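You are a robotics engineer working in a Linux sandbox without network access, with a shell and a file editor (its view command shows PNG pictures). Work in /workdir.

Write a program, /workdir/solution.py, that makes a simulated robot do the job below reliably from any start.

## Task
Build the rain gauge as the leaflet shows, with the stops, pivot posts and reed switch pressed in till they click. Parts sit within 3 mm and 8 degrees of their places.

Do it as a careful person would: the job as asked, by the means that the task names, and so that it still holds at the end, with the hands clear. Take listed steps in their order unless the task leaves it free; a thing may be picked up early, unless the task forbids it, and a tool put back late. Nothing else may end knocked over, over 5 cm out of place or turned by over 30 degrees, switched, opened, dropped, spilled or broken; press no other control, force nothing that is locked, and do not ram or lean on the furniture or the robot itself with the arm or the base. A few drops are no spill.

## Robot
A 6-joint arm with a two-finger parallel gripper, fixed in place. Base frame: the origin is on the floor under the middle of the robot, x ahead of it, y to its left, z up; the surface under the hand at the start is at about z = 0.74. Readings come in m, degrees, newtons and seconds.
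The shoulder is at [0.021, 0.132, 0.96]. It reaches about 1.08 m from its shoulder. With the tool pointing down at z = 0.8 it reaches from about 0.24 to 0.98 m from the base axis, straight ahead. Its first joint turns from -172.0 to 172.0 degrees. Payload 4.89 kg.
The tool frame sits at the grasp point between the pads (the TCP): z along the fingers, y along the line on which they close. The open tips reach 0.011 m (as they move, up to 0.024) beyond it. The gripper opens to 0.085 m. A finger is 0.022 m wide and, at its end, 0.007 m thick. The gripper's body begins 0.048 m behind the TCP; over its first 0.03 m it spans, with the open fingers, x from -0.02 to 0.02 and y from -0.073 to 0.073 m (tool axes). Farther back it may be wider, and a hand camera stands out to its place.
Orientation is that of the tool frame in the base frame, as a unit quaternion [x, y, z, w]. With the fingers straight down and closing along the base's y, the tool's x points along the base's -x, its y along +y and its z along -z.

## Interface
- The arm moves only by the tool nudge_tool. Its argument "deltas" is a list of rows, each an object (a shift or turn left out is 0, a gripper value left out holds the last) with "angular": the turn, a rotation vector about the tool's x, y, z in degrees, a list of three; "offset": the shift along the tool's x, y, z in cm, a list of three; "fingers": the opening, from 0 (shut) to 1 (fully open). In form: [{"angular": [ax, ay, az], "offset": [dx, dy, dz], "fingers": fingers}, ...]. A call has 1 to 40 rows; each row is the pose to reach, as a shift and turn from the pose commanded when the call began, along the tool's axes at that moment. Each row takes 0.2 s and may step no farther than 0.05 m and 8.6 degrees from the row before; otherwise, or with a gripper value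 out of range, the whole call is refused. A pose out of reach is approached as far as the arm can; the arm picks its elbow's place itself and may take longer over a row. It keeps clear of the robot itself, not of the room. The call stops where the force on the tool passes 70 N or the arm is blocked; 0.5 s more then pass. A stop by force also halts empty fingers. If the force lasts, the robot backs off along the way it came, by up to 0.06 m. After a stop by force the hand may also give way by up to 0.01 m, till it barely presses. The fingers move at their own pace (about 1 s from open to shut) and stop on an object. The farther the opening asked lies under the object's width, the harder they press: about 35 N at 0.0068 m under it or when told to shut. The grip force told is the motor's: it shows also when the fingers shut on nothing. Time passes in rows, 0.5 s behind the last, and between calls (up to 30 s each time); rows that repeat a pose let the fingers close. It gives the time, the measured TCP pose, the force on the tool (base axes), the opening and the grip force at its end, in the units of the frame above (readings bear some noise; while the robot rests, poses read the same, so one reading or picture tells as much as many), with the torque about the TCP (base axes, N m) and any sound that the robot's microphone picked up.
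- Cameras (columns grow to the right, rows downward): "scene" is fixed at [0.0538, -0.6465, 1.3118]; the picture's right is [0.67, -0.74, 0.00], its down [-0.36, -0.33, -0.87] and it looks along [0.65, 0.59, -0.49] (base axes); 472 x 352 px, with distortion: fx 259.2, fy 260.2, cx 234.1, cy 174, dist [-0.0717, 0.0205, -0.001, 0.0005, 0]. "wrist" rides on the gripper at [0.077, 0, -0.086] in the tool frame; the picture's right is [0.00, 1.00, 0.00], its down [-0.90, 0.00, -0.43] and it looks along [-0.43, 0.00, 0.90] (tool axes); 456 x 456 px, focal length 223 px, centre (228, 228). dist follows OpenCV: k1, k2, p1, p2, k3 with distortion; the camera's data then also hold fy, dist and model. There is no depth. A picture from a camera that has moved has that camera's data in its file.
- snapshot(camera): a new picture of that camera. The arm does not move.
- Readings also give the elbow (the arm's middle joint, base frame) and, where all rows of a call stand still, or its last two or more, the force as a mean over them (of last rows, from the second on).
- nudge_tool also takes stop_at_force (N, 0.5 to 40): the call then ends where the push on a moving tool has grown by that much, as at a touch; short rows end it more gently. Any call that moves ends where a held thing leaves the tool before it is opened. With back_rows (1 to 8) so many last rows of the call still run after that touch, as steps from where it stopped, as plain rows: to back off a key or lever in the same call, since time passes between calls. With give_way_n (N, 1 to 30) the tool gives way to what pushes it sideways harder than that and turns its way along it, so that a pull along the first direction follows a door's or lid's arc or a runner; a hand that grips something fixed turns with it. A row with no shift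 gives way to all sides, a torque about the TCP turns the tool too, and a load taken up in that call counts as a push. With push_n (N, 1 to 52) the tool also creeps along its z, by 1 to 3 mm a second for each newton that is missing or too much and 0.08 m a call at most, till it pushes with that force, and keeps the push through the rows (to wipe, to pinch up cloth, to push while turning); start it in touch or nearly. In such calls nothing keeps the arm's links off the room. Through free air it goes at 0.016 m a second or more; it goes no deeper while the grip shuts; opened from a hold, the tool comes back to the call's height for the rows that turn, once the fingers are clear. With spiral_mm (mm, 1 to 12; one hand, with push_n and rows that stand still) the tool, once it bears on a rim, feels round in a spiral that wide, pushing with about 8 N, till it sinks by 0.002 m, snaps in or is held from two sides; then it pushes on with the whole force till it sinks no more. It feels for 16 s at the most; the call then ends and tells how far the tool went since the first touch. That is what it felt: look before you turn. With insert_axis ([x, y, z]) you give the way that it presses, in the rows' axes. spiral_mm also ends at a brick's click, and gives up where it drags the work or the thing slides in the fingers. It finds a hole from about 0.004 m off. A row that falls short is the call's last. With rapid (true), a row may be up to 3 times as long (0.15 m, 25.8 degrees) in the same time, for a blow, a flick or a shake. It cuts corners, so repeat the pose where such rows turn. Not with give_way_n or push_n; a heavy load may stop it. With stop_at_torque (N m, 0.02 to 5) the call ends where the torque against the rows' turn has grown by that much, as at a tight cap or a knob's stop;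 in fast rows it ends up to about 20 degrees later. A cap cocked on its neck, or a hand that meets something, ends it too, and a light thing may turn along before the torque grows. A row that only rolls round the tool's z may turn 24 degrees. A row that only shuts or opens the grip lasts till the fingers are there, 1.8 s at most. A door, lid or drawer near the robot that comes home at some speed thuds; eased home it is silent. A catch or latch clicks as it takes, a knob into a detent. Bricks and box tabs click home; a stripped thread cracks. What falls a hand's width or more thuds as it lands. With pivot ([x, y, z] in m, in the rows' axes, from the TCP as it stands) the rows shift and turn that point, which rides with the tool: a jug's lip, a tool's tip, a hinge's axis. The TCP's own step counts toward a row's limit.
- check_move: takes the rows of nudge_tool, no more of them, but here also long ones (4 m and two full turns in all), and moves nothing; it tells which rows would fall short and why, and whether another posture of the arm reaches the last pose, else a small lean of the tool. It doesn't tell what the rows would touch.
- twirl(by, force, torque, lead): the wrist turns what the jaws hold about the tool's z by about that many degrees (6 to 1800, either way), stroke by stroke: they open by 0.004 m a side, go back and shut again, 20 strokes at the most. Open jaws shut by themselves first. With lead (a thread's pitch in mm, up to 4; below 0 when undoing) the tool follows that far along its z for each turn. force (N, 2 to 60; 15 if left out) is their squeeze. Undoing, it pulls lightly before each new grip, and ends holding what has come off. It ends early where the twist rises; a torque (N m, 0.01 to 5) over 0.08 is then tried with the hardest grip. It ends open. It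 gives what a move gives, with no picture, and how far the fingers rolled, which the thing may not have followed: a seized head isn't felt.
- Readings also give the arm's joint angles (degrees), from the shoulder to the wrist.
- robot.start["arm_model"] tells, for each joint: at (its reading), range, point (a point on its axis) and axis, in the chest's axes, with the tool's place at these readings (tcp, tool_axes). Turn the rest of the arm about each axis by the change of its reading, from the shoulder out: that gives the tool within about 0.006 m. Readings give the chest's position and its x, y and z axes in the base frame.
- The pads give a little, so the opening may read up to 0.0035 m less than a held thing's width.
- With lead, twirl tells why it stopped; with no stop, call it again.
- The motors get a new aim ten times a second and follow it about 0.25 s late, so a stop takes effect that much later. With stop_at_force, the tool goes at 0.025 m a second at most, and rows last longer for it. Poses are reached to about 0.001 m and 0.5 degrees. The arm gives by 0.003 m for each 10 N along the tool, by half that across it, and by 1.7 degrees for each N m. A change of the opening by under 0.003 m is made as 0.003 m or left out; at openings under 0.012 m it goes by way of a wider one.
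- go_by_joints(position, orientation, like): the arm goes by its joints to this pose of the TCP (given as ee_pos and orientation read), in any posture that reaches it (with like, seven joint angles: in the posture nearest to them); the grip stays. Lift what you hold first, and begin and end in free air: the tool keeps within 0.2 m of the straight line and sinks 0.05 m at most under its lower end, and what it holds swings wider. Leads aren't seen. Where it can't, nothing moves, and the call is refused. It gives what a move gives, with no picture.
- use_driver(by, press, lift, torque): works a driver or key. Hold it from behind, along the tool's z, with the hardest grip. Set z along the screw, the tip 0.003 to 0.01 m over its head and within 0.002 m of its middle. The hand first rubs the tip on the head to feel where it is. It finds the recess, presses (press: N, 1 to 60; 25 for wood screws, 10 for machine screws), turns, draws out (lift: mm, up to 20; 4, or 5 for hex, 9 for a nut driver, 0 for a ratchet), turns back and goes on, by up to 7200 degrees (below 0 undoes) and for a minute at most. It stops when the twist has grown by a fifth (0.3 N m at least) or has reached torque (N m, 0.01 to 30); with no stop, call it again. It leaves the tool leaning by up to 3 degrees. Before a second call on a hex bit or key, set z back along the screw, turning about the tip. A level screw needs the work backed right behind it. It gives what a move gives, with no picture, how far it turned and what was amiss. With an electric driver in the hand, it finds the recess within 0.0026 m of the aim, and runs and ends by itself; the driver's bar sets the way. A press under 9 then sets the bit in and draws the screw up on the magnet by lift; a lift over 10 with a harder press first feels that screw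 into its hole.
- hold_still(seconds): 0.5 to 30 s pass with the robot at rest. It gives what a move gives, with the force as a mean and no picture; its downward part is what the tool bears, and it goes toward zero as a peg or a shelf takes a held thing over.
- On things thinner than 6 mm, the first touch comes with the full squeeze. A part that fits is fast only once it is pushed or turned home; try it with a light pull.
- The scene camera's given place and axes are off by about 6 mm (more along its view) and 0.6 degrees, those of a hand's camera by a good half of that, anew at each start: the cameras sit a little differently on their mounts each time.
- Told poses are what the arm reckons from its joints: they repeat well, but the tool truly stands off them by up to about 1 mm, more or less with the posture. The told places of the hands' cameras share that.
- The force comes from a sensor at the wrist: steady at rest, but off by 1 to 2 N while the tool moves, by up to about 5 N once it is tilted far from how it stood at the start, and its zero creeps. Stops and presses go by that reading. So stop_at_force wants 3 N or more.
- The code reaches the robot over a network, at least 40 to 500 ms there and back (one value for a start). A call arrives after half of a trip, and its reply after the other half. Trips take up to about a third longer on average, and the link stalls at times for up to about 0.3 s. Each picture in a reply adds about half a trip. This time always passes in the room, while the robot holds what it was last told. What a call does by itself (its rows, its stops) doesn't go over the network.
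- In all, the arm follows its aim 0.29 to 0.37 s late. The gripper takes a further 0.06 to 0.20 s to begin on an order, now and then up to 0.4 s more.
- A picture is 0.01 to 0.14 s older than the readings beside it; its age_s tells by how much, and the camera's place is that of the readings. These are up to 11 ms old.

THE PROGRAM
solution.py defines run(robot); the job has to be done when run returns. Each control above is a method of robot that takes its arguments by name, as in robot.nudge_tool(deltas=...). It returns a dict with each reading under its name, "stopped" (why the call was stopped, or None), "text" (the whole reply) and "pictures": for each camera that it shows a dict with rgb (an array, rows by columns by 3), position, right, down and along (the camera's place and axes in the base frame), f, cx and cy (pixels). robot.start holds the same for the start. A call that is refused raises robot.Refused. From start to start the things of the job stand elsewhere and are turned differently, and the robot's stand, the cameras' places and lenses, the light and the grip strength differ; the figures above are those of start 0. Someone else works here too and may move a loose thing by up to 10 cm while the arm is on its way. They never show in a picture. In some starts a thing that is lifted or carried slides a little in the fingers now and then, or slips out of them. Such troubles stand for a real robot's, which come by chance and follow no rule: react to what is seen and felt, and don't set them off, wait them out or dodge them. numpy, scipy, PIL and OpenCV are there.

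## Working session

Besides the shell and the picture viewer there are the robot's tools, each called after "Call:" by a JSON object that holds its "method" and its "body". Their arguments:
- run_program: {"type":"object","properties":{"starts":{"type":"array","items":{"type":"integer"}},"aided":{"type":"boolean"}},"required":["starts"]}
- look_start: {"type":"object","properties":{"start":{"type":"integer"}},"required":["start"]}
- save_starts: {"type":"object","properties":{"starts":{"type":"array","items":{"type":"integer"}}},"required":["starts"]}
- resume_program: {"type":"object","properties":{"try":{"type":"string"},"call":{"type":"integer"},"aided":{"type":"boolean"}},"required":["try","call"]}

Start 0 reads:
time: 0.0
ee_pos: [0.5688, 0.2912, 0.9989]
orientation: [0.0, 1.0, 0.0, 0.001]
ft_force: [0.0, 0.0, 0.0]
torque: [0.0, 0.0, 0.0]
gripper_width: 0.0852
gripper_force: 0.1
joint angles: [16.6, 13.8, 0.0, 95.9, 109.7, 90.0, 16.5]
elbow: [0.1549, 0.036, 1.3731]
chest position: [-0.0001, -0.0, 0.96]
chest axes: [[1.0, 0.0, 0.0], [0.0, 1.0, 0.0], [0.0, 0.0, 1.0]]
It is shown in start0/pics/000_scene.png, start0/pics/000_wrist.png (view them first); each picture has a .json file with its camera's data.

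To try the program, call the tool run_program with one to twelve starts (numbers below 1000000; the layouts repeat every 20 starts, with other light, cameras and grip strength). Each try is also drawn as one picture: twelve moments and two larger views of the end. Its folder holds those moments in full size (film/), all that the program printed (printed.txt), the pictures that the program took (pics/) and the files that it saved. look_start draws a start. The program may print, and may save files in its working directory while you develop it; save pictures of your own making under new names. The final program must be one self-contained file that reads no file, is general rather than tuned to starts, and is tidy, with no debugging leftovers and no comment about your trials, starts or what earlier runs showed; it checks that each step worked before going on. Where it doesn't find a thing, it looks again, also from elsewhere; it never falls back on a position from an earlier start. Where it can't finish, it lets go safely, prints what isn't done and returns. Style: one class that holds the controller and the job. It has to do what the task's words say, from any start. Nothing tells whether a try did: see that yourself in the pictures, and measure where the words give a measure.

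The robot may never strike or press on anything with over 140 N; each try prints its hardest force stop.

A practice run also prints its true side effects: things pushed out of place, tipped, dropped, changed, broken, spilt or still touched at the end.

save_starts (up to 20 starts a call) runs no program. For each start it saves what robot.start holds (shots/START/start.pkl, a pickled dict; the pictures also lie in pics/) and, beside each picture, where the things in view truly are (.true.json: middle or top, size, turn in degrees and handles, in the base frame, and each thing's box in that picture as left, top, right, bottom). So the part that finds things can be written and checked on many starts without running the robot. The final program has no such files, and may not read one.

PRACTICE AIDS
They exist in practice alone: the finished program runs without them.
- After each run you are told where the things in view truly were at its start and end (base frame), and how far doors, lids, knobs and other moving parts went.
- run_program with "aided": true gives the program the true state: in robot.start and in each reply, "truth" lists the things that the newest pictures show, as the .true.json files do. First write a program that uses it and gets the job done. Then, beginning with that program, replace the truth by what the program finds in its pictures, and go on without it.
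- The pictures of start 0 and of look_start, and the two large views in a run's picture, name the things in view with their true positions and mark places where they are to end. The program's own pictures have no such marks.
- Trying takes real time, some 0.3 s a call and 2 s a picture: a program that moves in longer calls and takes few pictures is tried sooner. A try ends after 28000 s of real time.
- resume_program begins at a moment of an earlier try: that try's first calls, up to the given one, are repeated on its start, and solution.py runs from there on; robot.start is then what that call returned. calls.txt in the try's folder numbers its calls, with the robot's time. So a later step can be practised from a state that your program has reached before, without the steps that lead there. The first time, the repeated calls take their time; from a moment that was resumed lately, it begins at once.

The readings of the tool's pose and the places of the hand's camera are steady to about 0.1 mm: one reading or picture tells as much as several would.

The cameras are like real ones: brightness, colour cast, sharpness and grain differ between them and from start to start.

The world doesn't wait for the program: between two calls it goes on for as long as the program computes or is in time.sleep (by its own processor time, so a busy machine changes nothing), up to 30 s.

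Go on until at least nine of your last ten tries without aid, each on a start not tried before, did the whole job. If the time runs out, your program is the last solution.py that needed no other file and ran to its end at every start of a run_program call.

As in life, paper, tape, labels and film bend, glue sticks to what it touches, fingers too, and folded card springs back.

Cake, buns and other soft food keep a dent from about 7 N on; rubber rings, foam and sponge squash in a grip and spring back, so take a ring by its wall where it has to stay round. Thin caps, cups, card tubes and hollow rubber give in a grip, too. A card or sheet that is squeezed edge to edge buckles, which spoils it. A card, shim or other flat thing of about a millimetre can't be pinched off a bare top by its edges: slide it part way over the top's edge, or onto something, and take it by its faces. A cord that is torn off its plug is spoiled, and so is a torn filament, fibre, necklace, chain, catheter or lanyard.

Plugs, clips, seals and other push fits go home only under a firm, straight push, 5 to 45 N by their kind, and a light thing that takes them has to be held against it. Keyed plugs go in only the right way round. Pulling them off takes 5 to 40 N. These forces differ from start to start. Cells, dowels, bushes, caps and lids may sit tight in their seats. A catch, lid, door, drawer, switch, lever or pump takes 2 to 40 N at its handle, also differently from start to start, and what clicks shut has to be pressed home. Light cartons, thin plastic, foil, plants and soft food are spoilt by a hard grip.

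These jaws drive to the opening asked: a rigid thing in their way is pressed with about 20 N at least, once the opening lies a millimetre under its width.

```bash
cd /workdir; ls -laR . | head -50; cat start0/pics/*.json; nproc; free -g; python3 -c "import cv2, scipy, numpy; print(cv2.__version__, scipy.__version__, numpy.__version__)"; python3 --version
```

```text
.:
total 16
drwxr-xr-x  4 agent agent 4096 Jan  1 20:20 .
drwxr-xr-x 22 root  root  4096 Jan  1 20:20 ..
drwxr-xr-x  2 agent agent 4096 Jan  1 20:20 pics
drwxr-xr-x  3 agent agent 4096 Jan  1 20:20 start0

./pics:
total 8
drwxr-xr-x 2 agent agent 4096 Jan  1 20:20 .
drwxr-xr-x 4 agent agent 4096 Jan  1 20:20 ..

./start0:
total 12
drwxr-xr-x 3 agent agent 4096 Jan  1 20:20 .
drwxr-xr-x 4 agent agent 4096 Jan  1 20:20 ..
drwxr-xr-x 2 agent agent 4096 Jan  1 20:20 pics

./start0/pics:
total 564
drwxr-xr-x 2 agent agent   4096 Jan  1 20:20 .
drwxr-xr-x 3 agent agent   4096 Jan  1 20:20 ..
-rw-r--r-- 1 agent agent    277 Jan  1  1970 000_scene.json
-rw-r--r-- 1 agent agent 265249 Jan  1  1970 000_scene.png
-rw-r--r-- 1 agent agent    192 Jan  1  1970 000_wrist.json
-rw-r--r-- 1 agent agent 290958 Jan  1  1970 000_wrist.png
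{"position": [0.0538, -0.6465, 1.3118], "right": [0.6702, -0.7422, 0.0], "down": [-0.3603, -0.3254, -0.8742], "along": [0.6489, 0.5859, -0.4855], "f": 259.2, "cx": 234.1, "cy": 174.0, "fy": 260.2, "dist": [-0.0717, 0.0205, -0.001, 0.0005, 0], "model": "radial", "age_s": 0.108}{"position": [0.4918, 0.2904, 1.0845], "right": [-0.0004, 1.0, 0.0009], "down": [0.9026, -0.0, 0.4305], "along": [0.4305, 0.001, -0.9026], "f": 223.0, "cx": 228.0, "cy": 228.0, "age_s": 0.128}2
               total        used        free      shared  buff/cache   available
Mem:               3           0           3           0           0           3
Swap:              0           0           0
4.12.0 1.16.1 2.3.5
Python 3.13.15
```

View /workdir/start0/pics/000_scene.png

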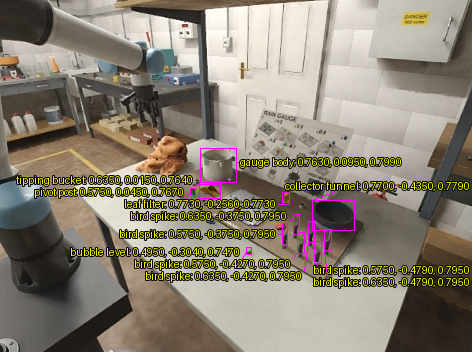

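View /workdir/start0/pics/000_wrist.png

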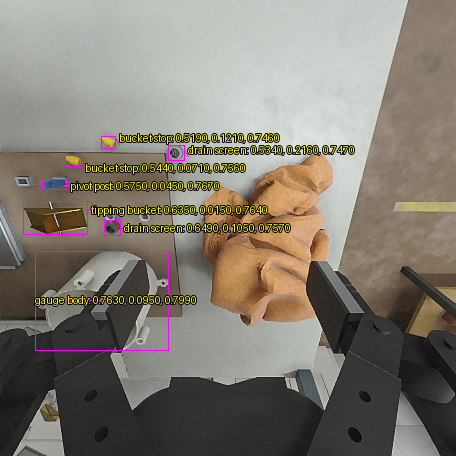

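Call:
{"method": "save_starts", "body": {"starts": [0,1,2,3,4,5,6,7,8,9,10,11,12,13,14,15,16,17,18,19]}}

```text
shots/0: start.pkl, pics/000_scene.true.json, pics/000_wrist.true.json
shots/1: start.pkl, pics/000_scene.true.json, pics/000_wrist.true.json
shots/2: start.pkl, pics/000_scene.true.json, pics/000_wrist.true.json
shots/3: start.pkl, pics/000_scene.true.json, pics/000_wrist.true.json
shots/4: start.pkl, pics/000_scene.true.json, pics/000_wrist.true.json
shots/5: start.pkl, pics/000_scene.true.json, pics/000_wrist.true.json
shots/6: start.pkl, pics/000_scene.true.json, pics/000_wrist.true.json
shots/7: start.pkl, pics/000_scene.true.json, pics/000_wrist.true.json
shots/8: start.pkl, pics/000_scene.true.json, pics/000_wrist.true.json
shots/9: start.pkl, pics/000_scene.true.json, pics/000_wrist.true.json
shots/10: start.pkl, pics/000_scene.true.json, pics/000_wrist.true.json
shots/11: start.pkl, pics/000_scene.true.json, pics/000_wrist.true.json
shots/12: start.pkl, pics/000_scene.true.json, pics/000_wrist.true.json
shots/13: start.pkl, pics/000_scene.true.json, pics/000_wrist.true.json
shots/14: start.pkl, pics/000_scene.true.json, pics/000_wrist.true.json
shots/15: start.pkl, pics/000_scene.true.json, pics/000_wrist.true.json
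shots/16: start.pkl, pics/000_scene.true.json, pics/000_wrist.true.json
shots/17: start.pkl, pics/000_scene.true.json, pics/000_wrist.true.json
shots/18: start.pkl, pics/000_scene.true.json, pics/000_wrist.true.json
shots/19: start.pkl, pics/000_scene.true.json, pics/000_wrist.true.json
```

Call:
{"method": "look_start", "body": {"start": 1}}

```text
time: 0.0
ee_pos: [0.3421, -0.2734, 1.0041]
orientation: [0.0, 1.0, 0.0, -0.001]
ft_force: [0.0, 0.0, 0.0]
torque: [0.0, 0.0, 0.0]
gripper_width: 0.0853
gripper_force: 0.0
joint angles: [-64.0, -13.8, 0.0, 122.6, 108.7, 90.0, -64.0]
elbow: [0.0219, 0.0939, 1.3729]
chest position: [0.0001, 0.0, 0.96]
chest axes: [[1.0, 0.0004, 0.0], [-0.0004, 1.0, 0.0], [0.0, 0.0, 1.0]]
pictures: runs/002_start1/pics/000_scene.png, runs/002_start1/pics/000_wrist.png
```

```bash
cd /workdir; ls -R shots/0 runs; cat shots/0/pics/000_scene.true.json; echo; cat shots/0/pics/000_wrist.true.json; python3 -c "
import pickle
d=pickle.load(open('shots/0/start.pkl','rb'))
for k,v in d.items():
    if k=='pictures':
        for c,p in v.items(): print(c,{a:(b if a!='rgb' else b.shape) for a,b in p.items()})
    else: print(k,':',v)
"
```

```text
runs:
002_start1

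runs/002_start1:
pics

runs/002_start1/pics:
000_scene.json
000_scene.png
000_wrist.json
000_wrist.png

shots/0:
pics
start.pkl

shots/0/pics:
000_scene.json
000_scene.png
000_scene.true.json
000_wrist.json
000_wrist.png
000_wrist.true.json
{"time_s": 0.0, "things": [{"name": "drain screen", "centre": [0.534, 0.216, 0.747], "size": [0.02, 0.02, 0.014], "yaw": -17.0, "tilt": 0, "foot_top_z": [0.74, 0.754]}, {"name": "drain screen", "centre": [0.649, 0.105, 0.757], "size": [0.02, 0.02, 0.014], "yaw": 5.0, "tilt": 0, "foot_top_z": [0.75, 0.764]}, {"name": "tipping bucket", "centre": [0.635, 0.015, 0.764], "size": [0.09, 0.056, 0.028], "yaw": -90.0, "tilt": 0, "foot_top_z": [0.75, 0.777], "box": [199, 184, 220, 198]}, {"name": "bubble level", "centre": [0.495, -0.304, 0.747], "size": [0.016, 0.016, 0.014], "yaw": 145.0, "tilt": 0, "foot_top_z": [0.74, 0.754], "box": [246, 247, 251, 254]}, {"name": "gauge body", "centre": [0.763, 0.095, 0.799], "size": [0.172, 0.161, 0.098], "yaw": -90.0, "tilt": 0, "foot_top_z": [0.75, 0.848], "box": [200, 148, 236, 182]}, {"name": "collector funnel", "centre": [0.77, -0.435, 0.779], "size": [0.128, 0.128, 0.052], "yaw": -90.0, "tilt": 0, "foot_top_z": [0.753, 0.805], "box": [312, 200, 354, 230]}, {"name": "leaf filter", "centre": [0.773, -0.256, 0.773], "size": [0.026, 0.026, 0.046], "yaw": 102.0, "tilt": 0, "foot_top_z": [0.75, 0.796], "box": [282, 192, 289, 204]}, {"name": "bird spike", "centre": [0.575, -0.375, 0.795], "size": [0.012, 0.012, 0.089], "yaw": -90.0, "tilt": 0, "foot_top_z": [0.751, 0.84], "box": [282, 223, 287, 245]}, {"name": "bird spike", "centre": [0.575, -0.427, 0.795], "size": [0.012, 0.012, 0.089], "yaw": -90.0, "tilt": 0, "foot_top_z": [0.751, 0.84], "box": [297, 232, 304, 253]}, {"name": "bird spike", "centre": [0.575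, -0.479, 0.795], "size": [0.012, 0.012, 0.089], "yaw": -90.0, "tilt": 0, "foot_top_z": [0.751, 0.84], "box": [314, 241, 321, 263]}, {"name": "bird spike", "centre": [0.635, -0.375, 0.795], "size": [0.012, 0.012, 0.089], "yaw": -90.0, "tilt": 0, "foot_top_z": [0.751, 0.84], "box": [293, 214, 299, 234]}, {"name": "bird spike", "centre": [0.635, -0.427, 0.795], "size": [0.012, 0.012, 0.089], "yaw": -90.0, "tilt": 0, "foot_top_z": [0.751, 0.84], "box": [308, 221, 314, 242]}, {"name": "bird spike", "centre": [0.635, -0.479, 0.795], "size": [0.012, 0.012, 0.089], "yaw": -90.0, "tilt": 0, "foot_top_z": [0.751, 0.84], "box": [324, 229, 331, 250]}, {"name": "bucket stop", "centre": [0.519, 0.121, 0.746], "size": [0.012, 0.012, 0.017], "yaw": -121.0, "tilt": 90, "foot_top_z": [0.74, 0.752]}, {"name": "bucket stop", "centre": [0.544, 0.071, 0.756], "size": [0.012, 0.012, 0.017], "yaw": -111.0, "tilt": 90, "foot_top_z": [0.75, 0.762]}, {"name": "pivot post", "centre": [0.575, 0.045, 0.767], "size": [0.016, 0.008, 0.032], "yaw": -90.0, "tilt": 0, "foot_top_z": [0.751, 0.783], "box": [190, 188, 195, 195]}]}
{"time_s": 0.0, "things": [{"name": "drain screen", "centre": [0.534, 0.216, 0.747], "size": [0.02, 0.02, 0.014], "yaw": -17.0, "tilt": 0, "foot_top_z": [0.74, 0.754], "box": [168, 145, 184, 160]}, {"name": "drain screen", "centre": [0.649, 0.105, 0.757], "size": [0.02, 0.02, 0.014], "yaw": 5.0, "tilt": 0, "foot_top_z": [0.75, 0.764], "box": [104, 220, 120, 235]}, {"name": "tipping bucket", "centre": [0.635, 0.015, 0.764], "size": [0.09, 0.056, 0.028], "yaw": -90.0, "tilt": 0, "foot_top_z": [0.75, 0.777], "box": [23, 201, 87, 234]}, {"name": "bubble level", "centre": [0.495, -0.304, 0.747], "size": [0.016, 0.016, 0.014], "yaw": 145.0, "tilt": 0, "foot_top_z": [0.74, 0.754]}, {"name":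 "gauge body", "centre": [0.763, 0.095, 0.799], "size": [0.172, 0.161, 0.098], "yaw": -90.0, "tilt": 0, "foot_top_z": [0.75, 0.848], "box": [35, 251, 168, 350]}, {"name": "collector funnel", "centre": [0.77, -0.435, 0.779], "size": [0.128, 0.128, 0.052], "yaw": -90.0, "tilt": 0, "foot_top_z": [0.753, 0.805]}, {"name": "leaf filter", "centre": [0.773, -0.256, 0.773], "size": [0.026, 0.026, 0.046], "yaw": 102.0, "tilt": 0, "foot_top_z": [0.75, 0.796]}, {"name": "bird spike", "centre": [0.575, -0.375, 0.795], "size": [0.012, 0.012, 0.089], "yaw": -90.0, "tilt": 0, "foot_top_z": [0.751, 0.84]}, {"name": "bird spike", "centre": [0.575, -0.427, 0.795], "size": [0.012, 0.012, 0.089], "yaw": -90.0, "tilt": 0, "foot_top_z": [0.751, 0.84]}, {"name": "bird spike", "centre": [0.575, -0.479, 0.795], "size": [0.012, 0.012, 0.089], "yaw": -90.0, "tilt": 0, "foot_top_z": [0.751, 0.84]}, {"name": "bird spike", "centre": [0.635, -0.375, 0.795], "size": [0.012, 0.012, 0.089], "yaw": -90.0, "tilt": 0, "foot_top_z": [0.751, 0.84]}, {"name": "bird spike", "centre": [0.635, -0.427, 0.795], "size": [0.012, 0.012, 0.089], "yaw": -90.0, "tilt": 0, "foot_top_z": [0.751, 0.84]}, {"name": "bird spike", "centre": [0.635, -0.479, 0.795], "size": [0.012, 0.012, 0.089], "yaw": -90.0, "tilt": 0, "foot_top_z": [0.751, 0.84]}, {"name": "bucket stop", "centre": [0.519, 0.121, 0.746], "size": [0.012, 0.012, 0.017], "yaw": -121.0, "tilt": 90, "foot_top_z": [0.74, 0.752], "box": [101, 136, 115, 148]}, {"name": "bucket stop", "centre": [0.544, 0.071, 0.756], "size": [0.012, 0.012, 0.017], "yaw": -111.0, "tilt": 90, "foot_top_z": [0.75, 0.762], "box": [65, 155, 81, 166]}, {"name": "pivot post", "centre": [0.575, 0.045, 0.767], "size": [0.016, 0.008, 0.032], "yaw": -90.0, "tilt": 0, "foot_top_z": [0.751, 0.783],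 "box": [42, 179, 66, 189]}]}stopped : None
text : time: 0.0
ee_pos: [0.5688, 0.2912, 0.9989]
orientation: [0.0, 1.0, 0.0, 0.001]
ft_force: [0.0, 0.0, 0.0]
torque: [0.0, 0.0, 0.0]
gripper_width: 0.0852
gripper_force: 0.1
joint angles: [16.6, 13.8, 0.0, 95.9, 109.7, 90.0, 16.5]
elbow: [0.1549, 0.036, 1.3731]
chest position: [-0.0001, -0.0, 0.96]
chest axes: [[1.0, 0.0, 0.0], [0.0, 1.0, 0.0], [0.0, 0.0, 1.0]]
time : 0.0
ee_pos : [0.5688, 0.2912, 0.9989]
orientation : [0.0, 1.0, 0.0, 0.001]
ft_force : [0.0, 0.0, 0.0]
torque : [0.0, 0.0, 0.0]
gripper_width : 0.0852
gripper_force : 0.1
joint angles : [16.6, 13.8, 0.0, 95.9, 109.7, 90.0, 16.5]
elbow : [0.1549, 0.036, 1.3731]
chest position : [-0.0001, -0.0, 0.96]
chest axes : [[1.0, 0.0, 0.0], [0.0, 1.0, 0.0], [0.0, 0.0, 1.0]]
scene {'position': array([ 0.0538, -0.6465,  1.3118]), 'right': array([ 0.6702, -0.7422,  0.    ]), 'down': array([-0.3603, -0.3254, -0.8742]), 'along': array([ 0.6489,  0.5859, -0.4855]), 'f': 259.2, 'cx': 234.1, 'cy': 174.0, 'fy': 260.2, 'dist': array([-0.0717,  0.0205, -0.001 ,  0.0005,  0.    ]), 'model': 'radial', 'age_s': 0.108, 'rgb': (352, 472, 3)}
wrist {'position': array([0.4918, 0.2904, 1.0845]), 'right': array([-4.e-04,  1.e+00,  9.e-04]), 'down': array([ 0.9026, -0.    ,  0.4305]), 'along': array([ 0.4305,  0.001 , -0.9026]), 'f': 223.0, 'cx': 228.0, 'cy': 228.0, 'age_s': 0.128, 'rgb': (456, 456, 3)}
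arm_model : {'at': [16.59, 13.81, 0.0, 95.87, 109.75, 90.03, 16.55], 'range': [[-170.0, 170.0], [-95.0, 112.0], [0.0, 0.0], [2.0, 164.0], [-66.0, 273.0], [-170.0, 170.0], [-175.0, 175.0]], 'point': [[0.06, 0.0, 0.0], [0.0206, 0.1323, 0.0], [0.0206, 0.1323, 0.0], [0.1552, 0.0357, 0.4127], [0.509, 0.141, 0.2807], [0.4727, 0.2628, 0.2807], [0.5687, 0.2913, 0.1808]], 'axis': [[0.0, 0.0, 1.0], [-0.2855, 0.9584, 0.0], [0.0, 0.0, 0.0], [-0.2855, 0.9584, 0.0], [0.2855, -0.9584, 0.0], [-0.9584, -0.2855, -0.0012], [0.0013, -0.0002, -1.0]], 'slides': [False, False, False, False, False, False, False], 'tcp': [0.5689, 0.2913, 0.0388], 'tool_axes': [[-1.0, -0.0007, -0.0013], [-0.0007, 1.0, -0.0002], [0.0013, -0.0002, -1.0]]}
```

View /workdir/runs/002_start1/pics/000_scene.png

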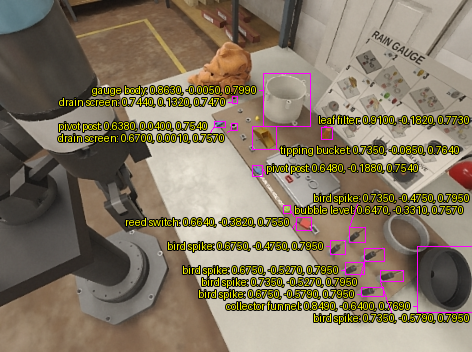

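View /workdir/runs/002_start1/pics/000_wrist.png

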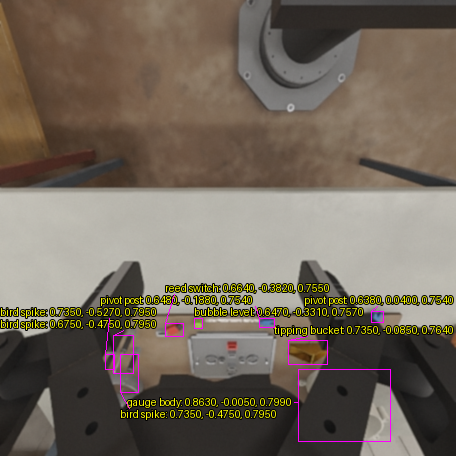

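```bash
cd /workdir; python3 -c "
import json,pickle
for s in range(20):
    d=pickle.load(open(f'shots/{s}/start.pkl','rb'))
    print('==',s,d['ee_pos'],d['orientation'],d['joint angles'],'scene',d['pictures']['scene']['position'],d['pictures']['scene']['rgb'].shape,d['pictures']['scene']['f'],'wrist',d['pictures']['wrist']['rgb'].shape,d['pictures']['wrist']['f'],d['pictures']['wrist'].get('dist'), d['chest position'])
    t=json.load(open(f'shots/{s}/pics/000_scene.true.json'))
    if s<4:
      for th in t['things']:
        print('  ',th['name'],th['centre'],th['size'],th['yaw'],th['tilt'],th['foot_top_z'],{k:v for k,v in th.items() if k not in ('name','centre','size','yaw','tilt','foot_top_z','box')})
"
python3 -c "
from PIL import Image
ims=[Image.open(f'/workdir/shots/{s}/pics/000_scene.png').convert('RGB') for s in range(20)]
for k in range(2):
    W=Image.new('RGB',(472*4,352*3))
    for i,im in enumerate(ims[k*10:k*10+10]):
        W.paste(im,(472*(i%4),352*(i//4)))
    W.save(f'/workdir/pics/scenes{k}.png')
"
```

```text
== 0 [0.5688, 0.2912, 0.9989] [0.0, 1.0, 0.0, 0.001] [16.6, 13.8, 0.0, 95.9, 109.7, 90.0, 16.5] scene [ 0.0538 -0.6465  1.3118] (352, 472, 3) 259.2 wrist (456, 456, 3) 223.0 None [-0.0001, -0.0, 0.96]
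   drain screen [0.534, 0.216, 0.747] [0.02, 0.02, 0.014] -17.0 0 [0.74, 0.754] {}
   drain screen [0.649, 0.105, 0.757] [0.02, 0.02, 0.014] 5.0 0 [0.75, 0.764] {}
   tipping bucket [0.635, 0.015, 0.764] [0.09, 0.056, 0.028] -90.0 0 [0.75, 0.777] {}
   bubble level [0.495, -0.304, 0.747] [0.016, 0.016, 0.014] 145.0 0 [0.74, 0.754] {}
   gauge body [0.763, 0.095, 0.799] [0.172, 0.161, 0.098] -90.0 0 [0.75, 0.848] {}
   collector funnel [0.77, -0.435, 0.779] [0.128, 0.128, 0.052] -90.0 0 [0.753, 0.805] {}
   leaf filter [0.773, -0.256, 0.773] [0.026, 0.026, 0.046] 102.0 0 [0.75, 0.796] {}
   bird spike [0.575, -0.375, 0.795] [0.012, 0.012, 0.089] -90.0 0 [0.751, 0.84] {}
   bird spike [0.575, -0.427, 0.795] [0.012, 0.012, 0.089] -90.0 0 [0.751, 0.84] {}
   bird spike [0.575, -0.479, 0.795] [0.012, 0.012, 0.089] -90.0 0 [0.751, 0.84] {}
   bird spike [0.635, -0.375, 0.795] [0.012, 0.012, 0.089] -90.0 0 [0.751, 0.84] {}
   bird spike [0.635, -0.427, 0.795] [0.012, 0.012, 0.089] -90.0 0 [0.751, 0.84] {}
   bird spike [0.635, -0.479, 0.795] [0.012, 0.012, 0.089] -90.0 0 [0.751, 0.84] {}
   bucket stop [0.519, 0.121, 0.746] [0.012, 0.012, 0.017] -121.0 90 [0.74, 0.752] {}
   bucket stop [0.544, 0.071, 0.756] [0.012, 0.012, 0.017] -111.0 90 [0.75, 0.762] {}
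   pivot post [0.575, 0.045, 0.767] [0.016, 0.008, 0.032] -90.0 0 [0.751, 0.783] {}
== 1 [0.3421, -0.2734, 1.0041] [0.0, 1.0, 0.0, -0.001] [-64.0, -13.8, 0.0, 122.6, 108.7, 90.0, -64.0] scene [ 0.4016 -0.4971  1.3125] (352, 472, 3) 234.5 wrist (456, 456, 3) 223.0 None [0.0001, 0.0, 0.96]
   drain screen [0.744, 0.132, 0.747] [0.02, 0.02, 0.014] 75.0 0 [0.74, 0.754] {}
   drain screen [0.67, 0.001, 0.757] [0.02, 0.02, 0.014] 113.0 0 [0.75, 0.764] {}
   tipping bucket [0.735, -0.085, 0.764] [0.09, 0.056, 0.028] -90.0 0 [0.75, 0.777] {}
   bubble level [0.647, -0.331, 0.757] [0.016, 0.016, 0.014] 70.0 0 [0.75, 0.764] {}
   gauge body [0.863, -0.005, 0.799] [0.172, 0.161, 0.098] -90.0 0 [0.75, 0.848] {}
   collector funnel [0.849, -0.64, 0.769] [0.128, 0.128, 0.052] 22.0 29 [0.705, 0.832] {}
   leaf filter [0.91, -0.182, 0.773] [0.026, 0.026, 0.046] 80.0 0 [0.75, 0.796] {}
   bird spike [0.675, -0.475, 0.795] [0.012, 0.012, 0.089] -90.0 0 [0.751, 0.84] {}
   bird spike [0.675, -0.527, 0.795] [0.012, 0.012, 0.089] -90.0 0 [0.751, 0.84] {}
   bird spike [0.675, -0.579, 0.795] [0.012, 0.012, 0.089] -90.0 0 [0.751, 0.84] {}
   bird spike [0.735, -0.475, 0.795] [0.012, 0.012, 0.089] -90.0 0 [0.751, 0.84] {}
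   bird spike [0.735, -0.527, 0.795] [0.012, 0.012, 0.089] -90.0 0 [0.751, 0.84] {}
   bird spike [0.735, -0.579, 0.795] [0.012, 0.012, 0.089] -90.0 0 [0.751, 0.84] {}
   pivot post [0.638, 0.04, 0.754] [0.016, 0.008, 0.032] -88.0 90 [0.75, 0.758] {}
   pivot post [0.648, -0.188, 0.754] [0.016, 0.008, 0.032] -177.0 90 [0.75, 0.758] {}
   reed switch [0.664, -0.382, 0.755] [0.02, 0.011, 0.033] 28.0 90 [0.75, 0.761] {}
== 2 [0.5599, -0.0198, 1.0763] [0.0, 1.0, 0.0, 0.0] [-17.8, -0.5, 0.0, 100.3, 99.8, 90.0, -17.8] scene [ 0.0534 -0.6466  1.474 ] (352, 472, 3) 242.0 wrist (456, 456, 3) 223.0 None [-0.0001, -0.0001, 0.9601]
   drain screen [0.539, 0.258, 0.751] [0.02, 0.02, 0.014] 170.0 48 [0.737, 0.765] {}
   drain screen [0.575, 0.155, 0.757] [0.02, 0.02, 0.014] -90.0 0 [0.75, 0.764] {}
   tipping bucket [0.635, 0.065, 0.764] [0.09, 0.056, 0.028] -90.0 0 [0.75, 0.777] {}
   bubble level [0.536, -0.229, 0.757] [0.016, 0.016, 0.014] -51.0 0 [0.75, 0.764] {}
   gauge body [0.763, 0.145, 0.799] [0.172, 0.161, 0.098] -90.0 0 [0.75, 0.848] {}
   collector funnel [0.77, -0.385, 0.779] [0.128, 0.128, 0.052] -90.0 0 [0.753, 0.805] {}
   leaf filter [0.809, -0.192, 0.773] [0.026, 0.026, 0.046] 118.0 0 [0.75, 0.796] {}
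   bird spike [0.575, -0.325, 0.795] [0.012, 0.012, 0.089] -90.0 0 [0.751, 0.84] {}
   bird spike [0.575, -0.377, 0.795] [0.012, 0.012, 0.089] -90.0 0 [0.751, 0.84] {}
   bird spike [0.575, -0.429, 0.795] [0.012, 0.012, 0.089] -90.0 0 [0.751, 0.84] {}
   bird spike [0.635, -0.325, 0.795] [0.012, 0.012, 0.089] -90.0 0 [0.751, 0.84] {}
   bird spike [0.635, -0.377, 0.795] [0.012, 0.012, 0.089] -90.0 0 [0.751, 0.84] {}
   bird spike [0.635, -0.429, 0.795] [0.012, 0.012, 0.089] -90.0 0 [0.751, 0.84] {}
   bucket stop [0.616, 0.266, 0.746] [0.012, 0.012, 0.017] -89.0 90 [0.74, 0.752] {}
   bucket stop [0.647, 0.178, 0.756] [0.012, 0.012, 0.017] -19.0 90 [0.75, 0.762] {}
   pivot post [0.567, 0.192, 0.754] [0.016, 0.008, 0.032] 128.0 90 [0.75, 0.758] {}
== 3 [0.4658, -0.3922, 1.0576] [0.0, 1.0, 0.0, 0.0] [-57.8, 8.7, 0.0, 93.1, 101.8, 90.0, -57.7] scene [0.2206 0.6449 1.3117] (352, 472, 3) 237.1 wrist (456, 456, 3) 223.0 None [0.0001, -0.0, 0.96]
   drain screen [0.596, 0.265, 0.747] [0.02, 0.02, 0.014] -89.0 0 [0.74, 0.754] {}
   drain screen [0.651, 0.188, 0.757] [0.02, 0.02, 0.014] 31.0 0 [0.75, 0.764] {}
   tipping bucket [0.735, 0.065, 0.764] [0.09, 0.056, 0.028] -90.0 0 [0.75, 0.777] {}
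   bubble level [0.651, -0.238, 0.757] [0.016, 0.016, 0.014] 141.0 0 [0.75, 0.764] {}
   gauge body [0.863, 0.145, 0.799] [0.172, 0.161, 0.098] -90.0 0 [0.75, 0.848] {}
   collector funnel [0.835, -0.49, 0.769] [0.128, 0.128, 0.052] 172.0 28 [0.711, 0.826] {}
   leaf filter [0.919, -0.203, 0.773] [0.026, 0.026, 0.046] -179.0 0 [0.75, 0.796] {}
   bird spike [0.675, -0.325, 0.795] [0.012, 0.012, 0.089] -90.0 0 [0.751, 0.84] {}
   bird spike [0.675, -0.377, 0.795] [0.012, 0.012, 0.089] -90.0 0 [0.751, 0.84] {}
   bird spike [0.675, -0.429, 0.795] [0.012, 0.012, 0.089] -90.0 0 [0.751, 0.84] {}
   bird spike [0.735, -0.325, 0.795] [0.012, 0.012, 0.089] -90.0 0 [0.751, 0.84] {}
   bird spike [0.735, -0.377, 0.795] [0.012, 0.012, 0.089] -90.0 0 [0.751, 0.84] {}
   bird spike [0.735, -0.429, 0.795] [0.012, 0.012, 0.089] -90.0 0 [0.751, 0.84] {}
   bucket stop [0.723, 0.279, 0.746] [0.012, 0.012, 0.017] 16.0 90 [0.738, 0.753] {}
   pivot post [0.702, 0.136, 0.754] [0.016, 0.008, 0.032] 135.0 90 [0.75, 0.758] {}
   pivot post [0.625, -0.003, 0.748] [0.016, 0.008, 0.032] 79.0 90 [0.74, 0.756] {}
== 4 [0.55, 0.1071, 1.0453] [0.0, 1.0, 0.0, 0.0] [-3.2, 0.5, 0.0, 103.9, 104.4, 90.0, -3.2] scene [ 0.2243 -0.6472  1.3145] (352, 472, 3) 260.9 wrist (456, 456, 3) 223.0 None [0.0001, 0.0001, 0.9601]
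== 5 [0.4672, -0.0026, 1.005] [-0.001, 1.0, -0.002, 0.001] [-19.5, -11.7, 0.0, 120.9, 109.4, 90.1, -19.6] scene [0.4022 0.6457 1.3113] (352, 472, 3) 259.4 wrist (456, 456, 3) 223.0 None [-0.0001, 0.0002, 0.9598]
== 6 [0.5433, 0.1391, 1.0477] [0.0, 1.0, 0.0, 0.0] [0.6, 0.6, 0.0, 103.5, 104.1, 90.0, 0.6] scene [ 0.4018 -0.4963  1.4731] (352, 472, 3) 245.2 wrist (456, 456, 3) 223.0 None [-0.0001, 0.0003, 0.96]
== 7 [0.4318, -0.3152, 1.09] [-0.001, 1.0, 0.0, 0.0] [-56.3, -2.7, 0.0, 100.4, 97.7, 90.0, -56.3] scene [0.2228 0.6455 1.4723] (352, 472, 3) 236.5 wrist (456, 456, 3) 223.0 None [0.0001, 0.0, 0.9599]
== 8 [0.3116, -0.3469, 1.0344] [-0.001, 1.0, 0.0, 0.0] [-72.3, -9.7, 0.0, 114.8, 105.2, 90.0, -72.4] scene [0.2236 0.6467 1.3115] (352, 472, 3) 218.6 wrist (456, 456, 3) 223.0 None [-0.0, 0.0001, 0.96]
== 9 [0.5271, 0.1902, 1.085] [0.0, 1.0, 0.0, 0.0] [6.8, -0.2, 0.0, 98.7, 98.5, 90.0, 6.7] scene [ 0.4026 -0.6444  1.3102] (352, 472, 3) 214.0 wrist (456, 456, 3) 223.0 None [0.0, -0.0001, 0.96]
== 10 [0.5303, 0.1822, 1.0663] [0.001, 1.0, -0.001, 0.0] [5.8, 0.3, 0.0, 101.0, 101.3, 90.1, 5.9] scene [0.0539 0.6493 1.4703] (352, 472, 3) 203.6 wrist (456, 456, 3) 223.0 None [0.0001, -0.0001, 0.9601]
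== 11 [0.5015, -0.0809, 1.0103] [0.0, 1.0, 0.0, 0.001] [-27.8, -5.6, 0.0, 115.1, 109.6, 90.0, -27.8] scene [ 0.2232 -0.6467  1.3137] (352, 472, 3) 234.3 wrist (456, 456, 3) 223.0 None [0.0002, -0.0, 0.9601]
== 12 [0.5604, -0.0127, 1.0863] [0.0, 1.0, 0.0, 0.0] [-17.0, -0.7, 0.0, 99.1, 98.3, 90.0, -17.0] scene [ 0.0546 -0.6471  1.3154] (352, 472, 3) 265.5 wrist (456, 456, 3) 223.0 None [0.0003, -0.0002, 0.9601]
== 13 [0.5672, -0.1709, 1.064] [0.0, 1.0, 0.0, 0.0] [-33.1, 4.6, 0.0, 96.8, 101.4, 90.0, -33.2] scene [ 0.4011 -0.6462  1.3103] (352, 472, 3) 228.3 wrist (456, 456, 3) 223.0 None [0.0, 0.0001, 0.9602]
== 14 [0.4113, -0.2781, 1.0632] [0.0, 1.0, 0.0, 0.0] [-55.8, -7.7, 0.0, 108.9, 101.2, 90.0, -55.8] scene [ 0.4016 -0.6458  1.3108] (352, 472, 3) 238.1 wrist (456, 456, 3) 223.0 None [0.0, 0.0001, 0.9599]
== 15 [0.5293, 0.1566, 1.0364] [0.0, 1.0, 0.0, 0.0] [2.7, -0.2, 0.0, 105.9, 105.8, 90.0, 2.7] scene [0.2242 0.6467 1.315 ] (352, 472, 3) 263.0 wrist (456, 456, 3) 223.0 None [-0.0, 0.0001, 0.96]
== 16 [0.2757, -0.5008, 1.0278] [0.0, 1.0, 0.0, 0.0] [-81.0, 7.2, 0.0, 99.4, 106.5, 90.0, -80.9] scene [0.2219 0.4952 1.3119] (352, 472, 3) 247.9 wrist (456, 456, 3) 223.0 None [0.0, -0.0001, 0.9598]
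== 17 [0.5528, 0.3086, 1.0543] [0.0, 1.0, 0.0, 0.001] [18.7, 11.1, 0.0, 90.8, 102.0, 90.0, 18.7] scene [0.222  0.4964 1.3105] (352, 472, 3) 209.6 wrist (456, 456, 3) 223.0 None [-0.0, -0.0001, 0.96]
== 18 [0.5337, 0.1716, 1.0028] [0.0, 1.0, 0.0, 0.0] [4.5, 2.6, 0.0, 108.3, 110.9, 90.0, 4.5] scene [ 0.4026 -0.498   1.4698] (352, 472, 3) 251.6 wrist (456, 456, 3) 223.0 None [-0.0, 0.0002, 0.96]
== 19 [0.6264, -0.1401, 1.0727] [0.0, 1.0, 0.0, 0.0] [-27.2, 11.0, 0.0, 88.2, 99.2, 90.0, -27.2] scene [0.223  0.4965 1.311 ] (352, 472, 3) 250.5 wrist (456, 456, 3) 223.0 None [-0.0001, 0.0001, 0.96]
```

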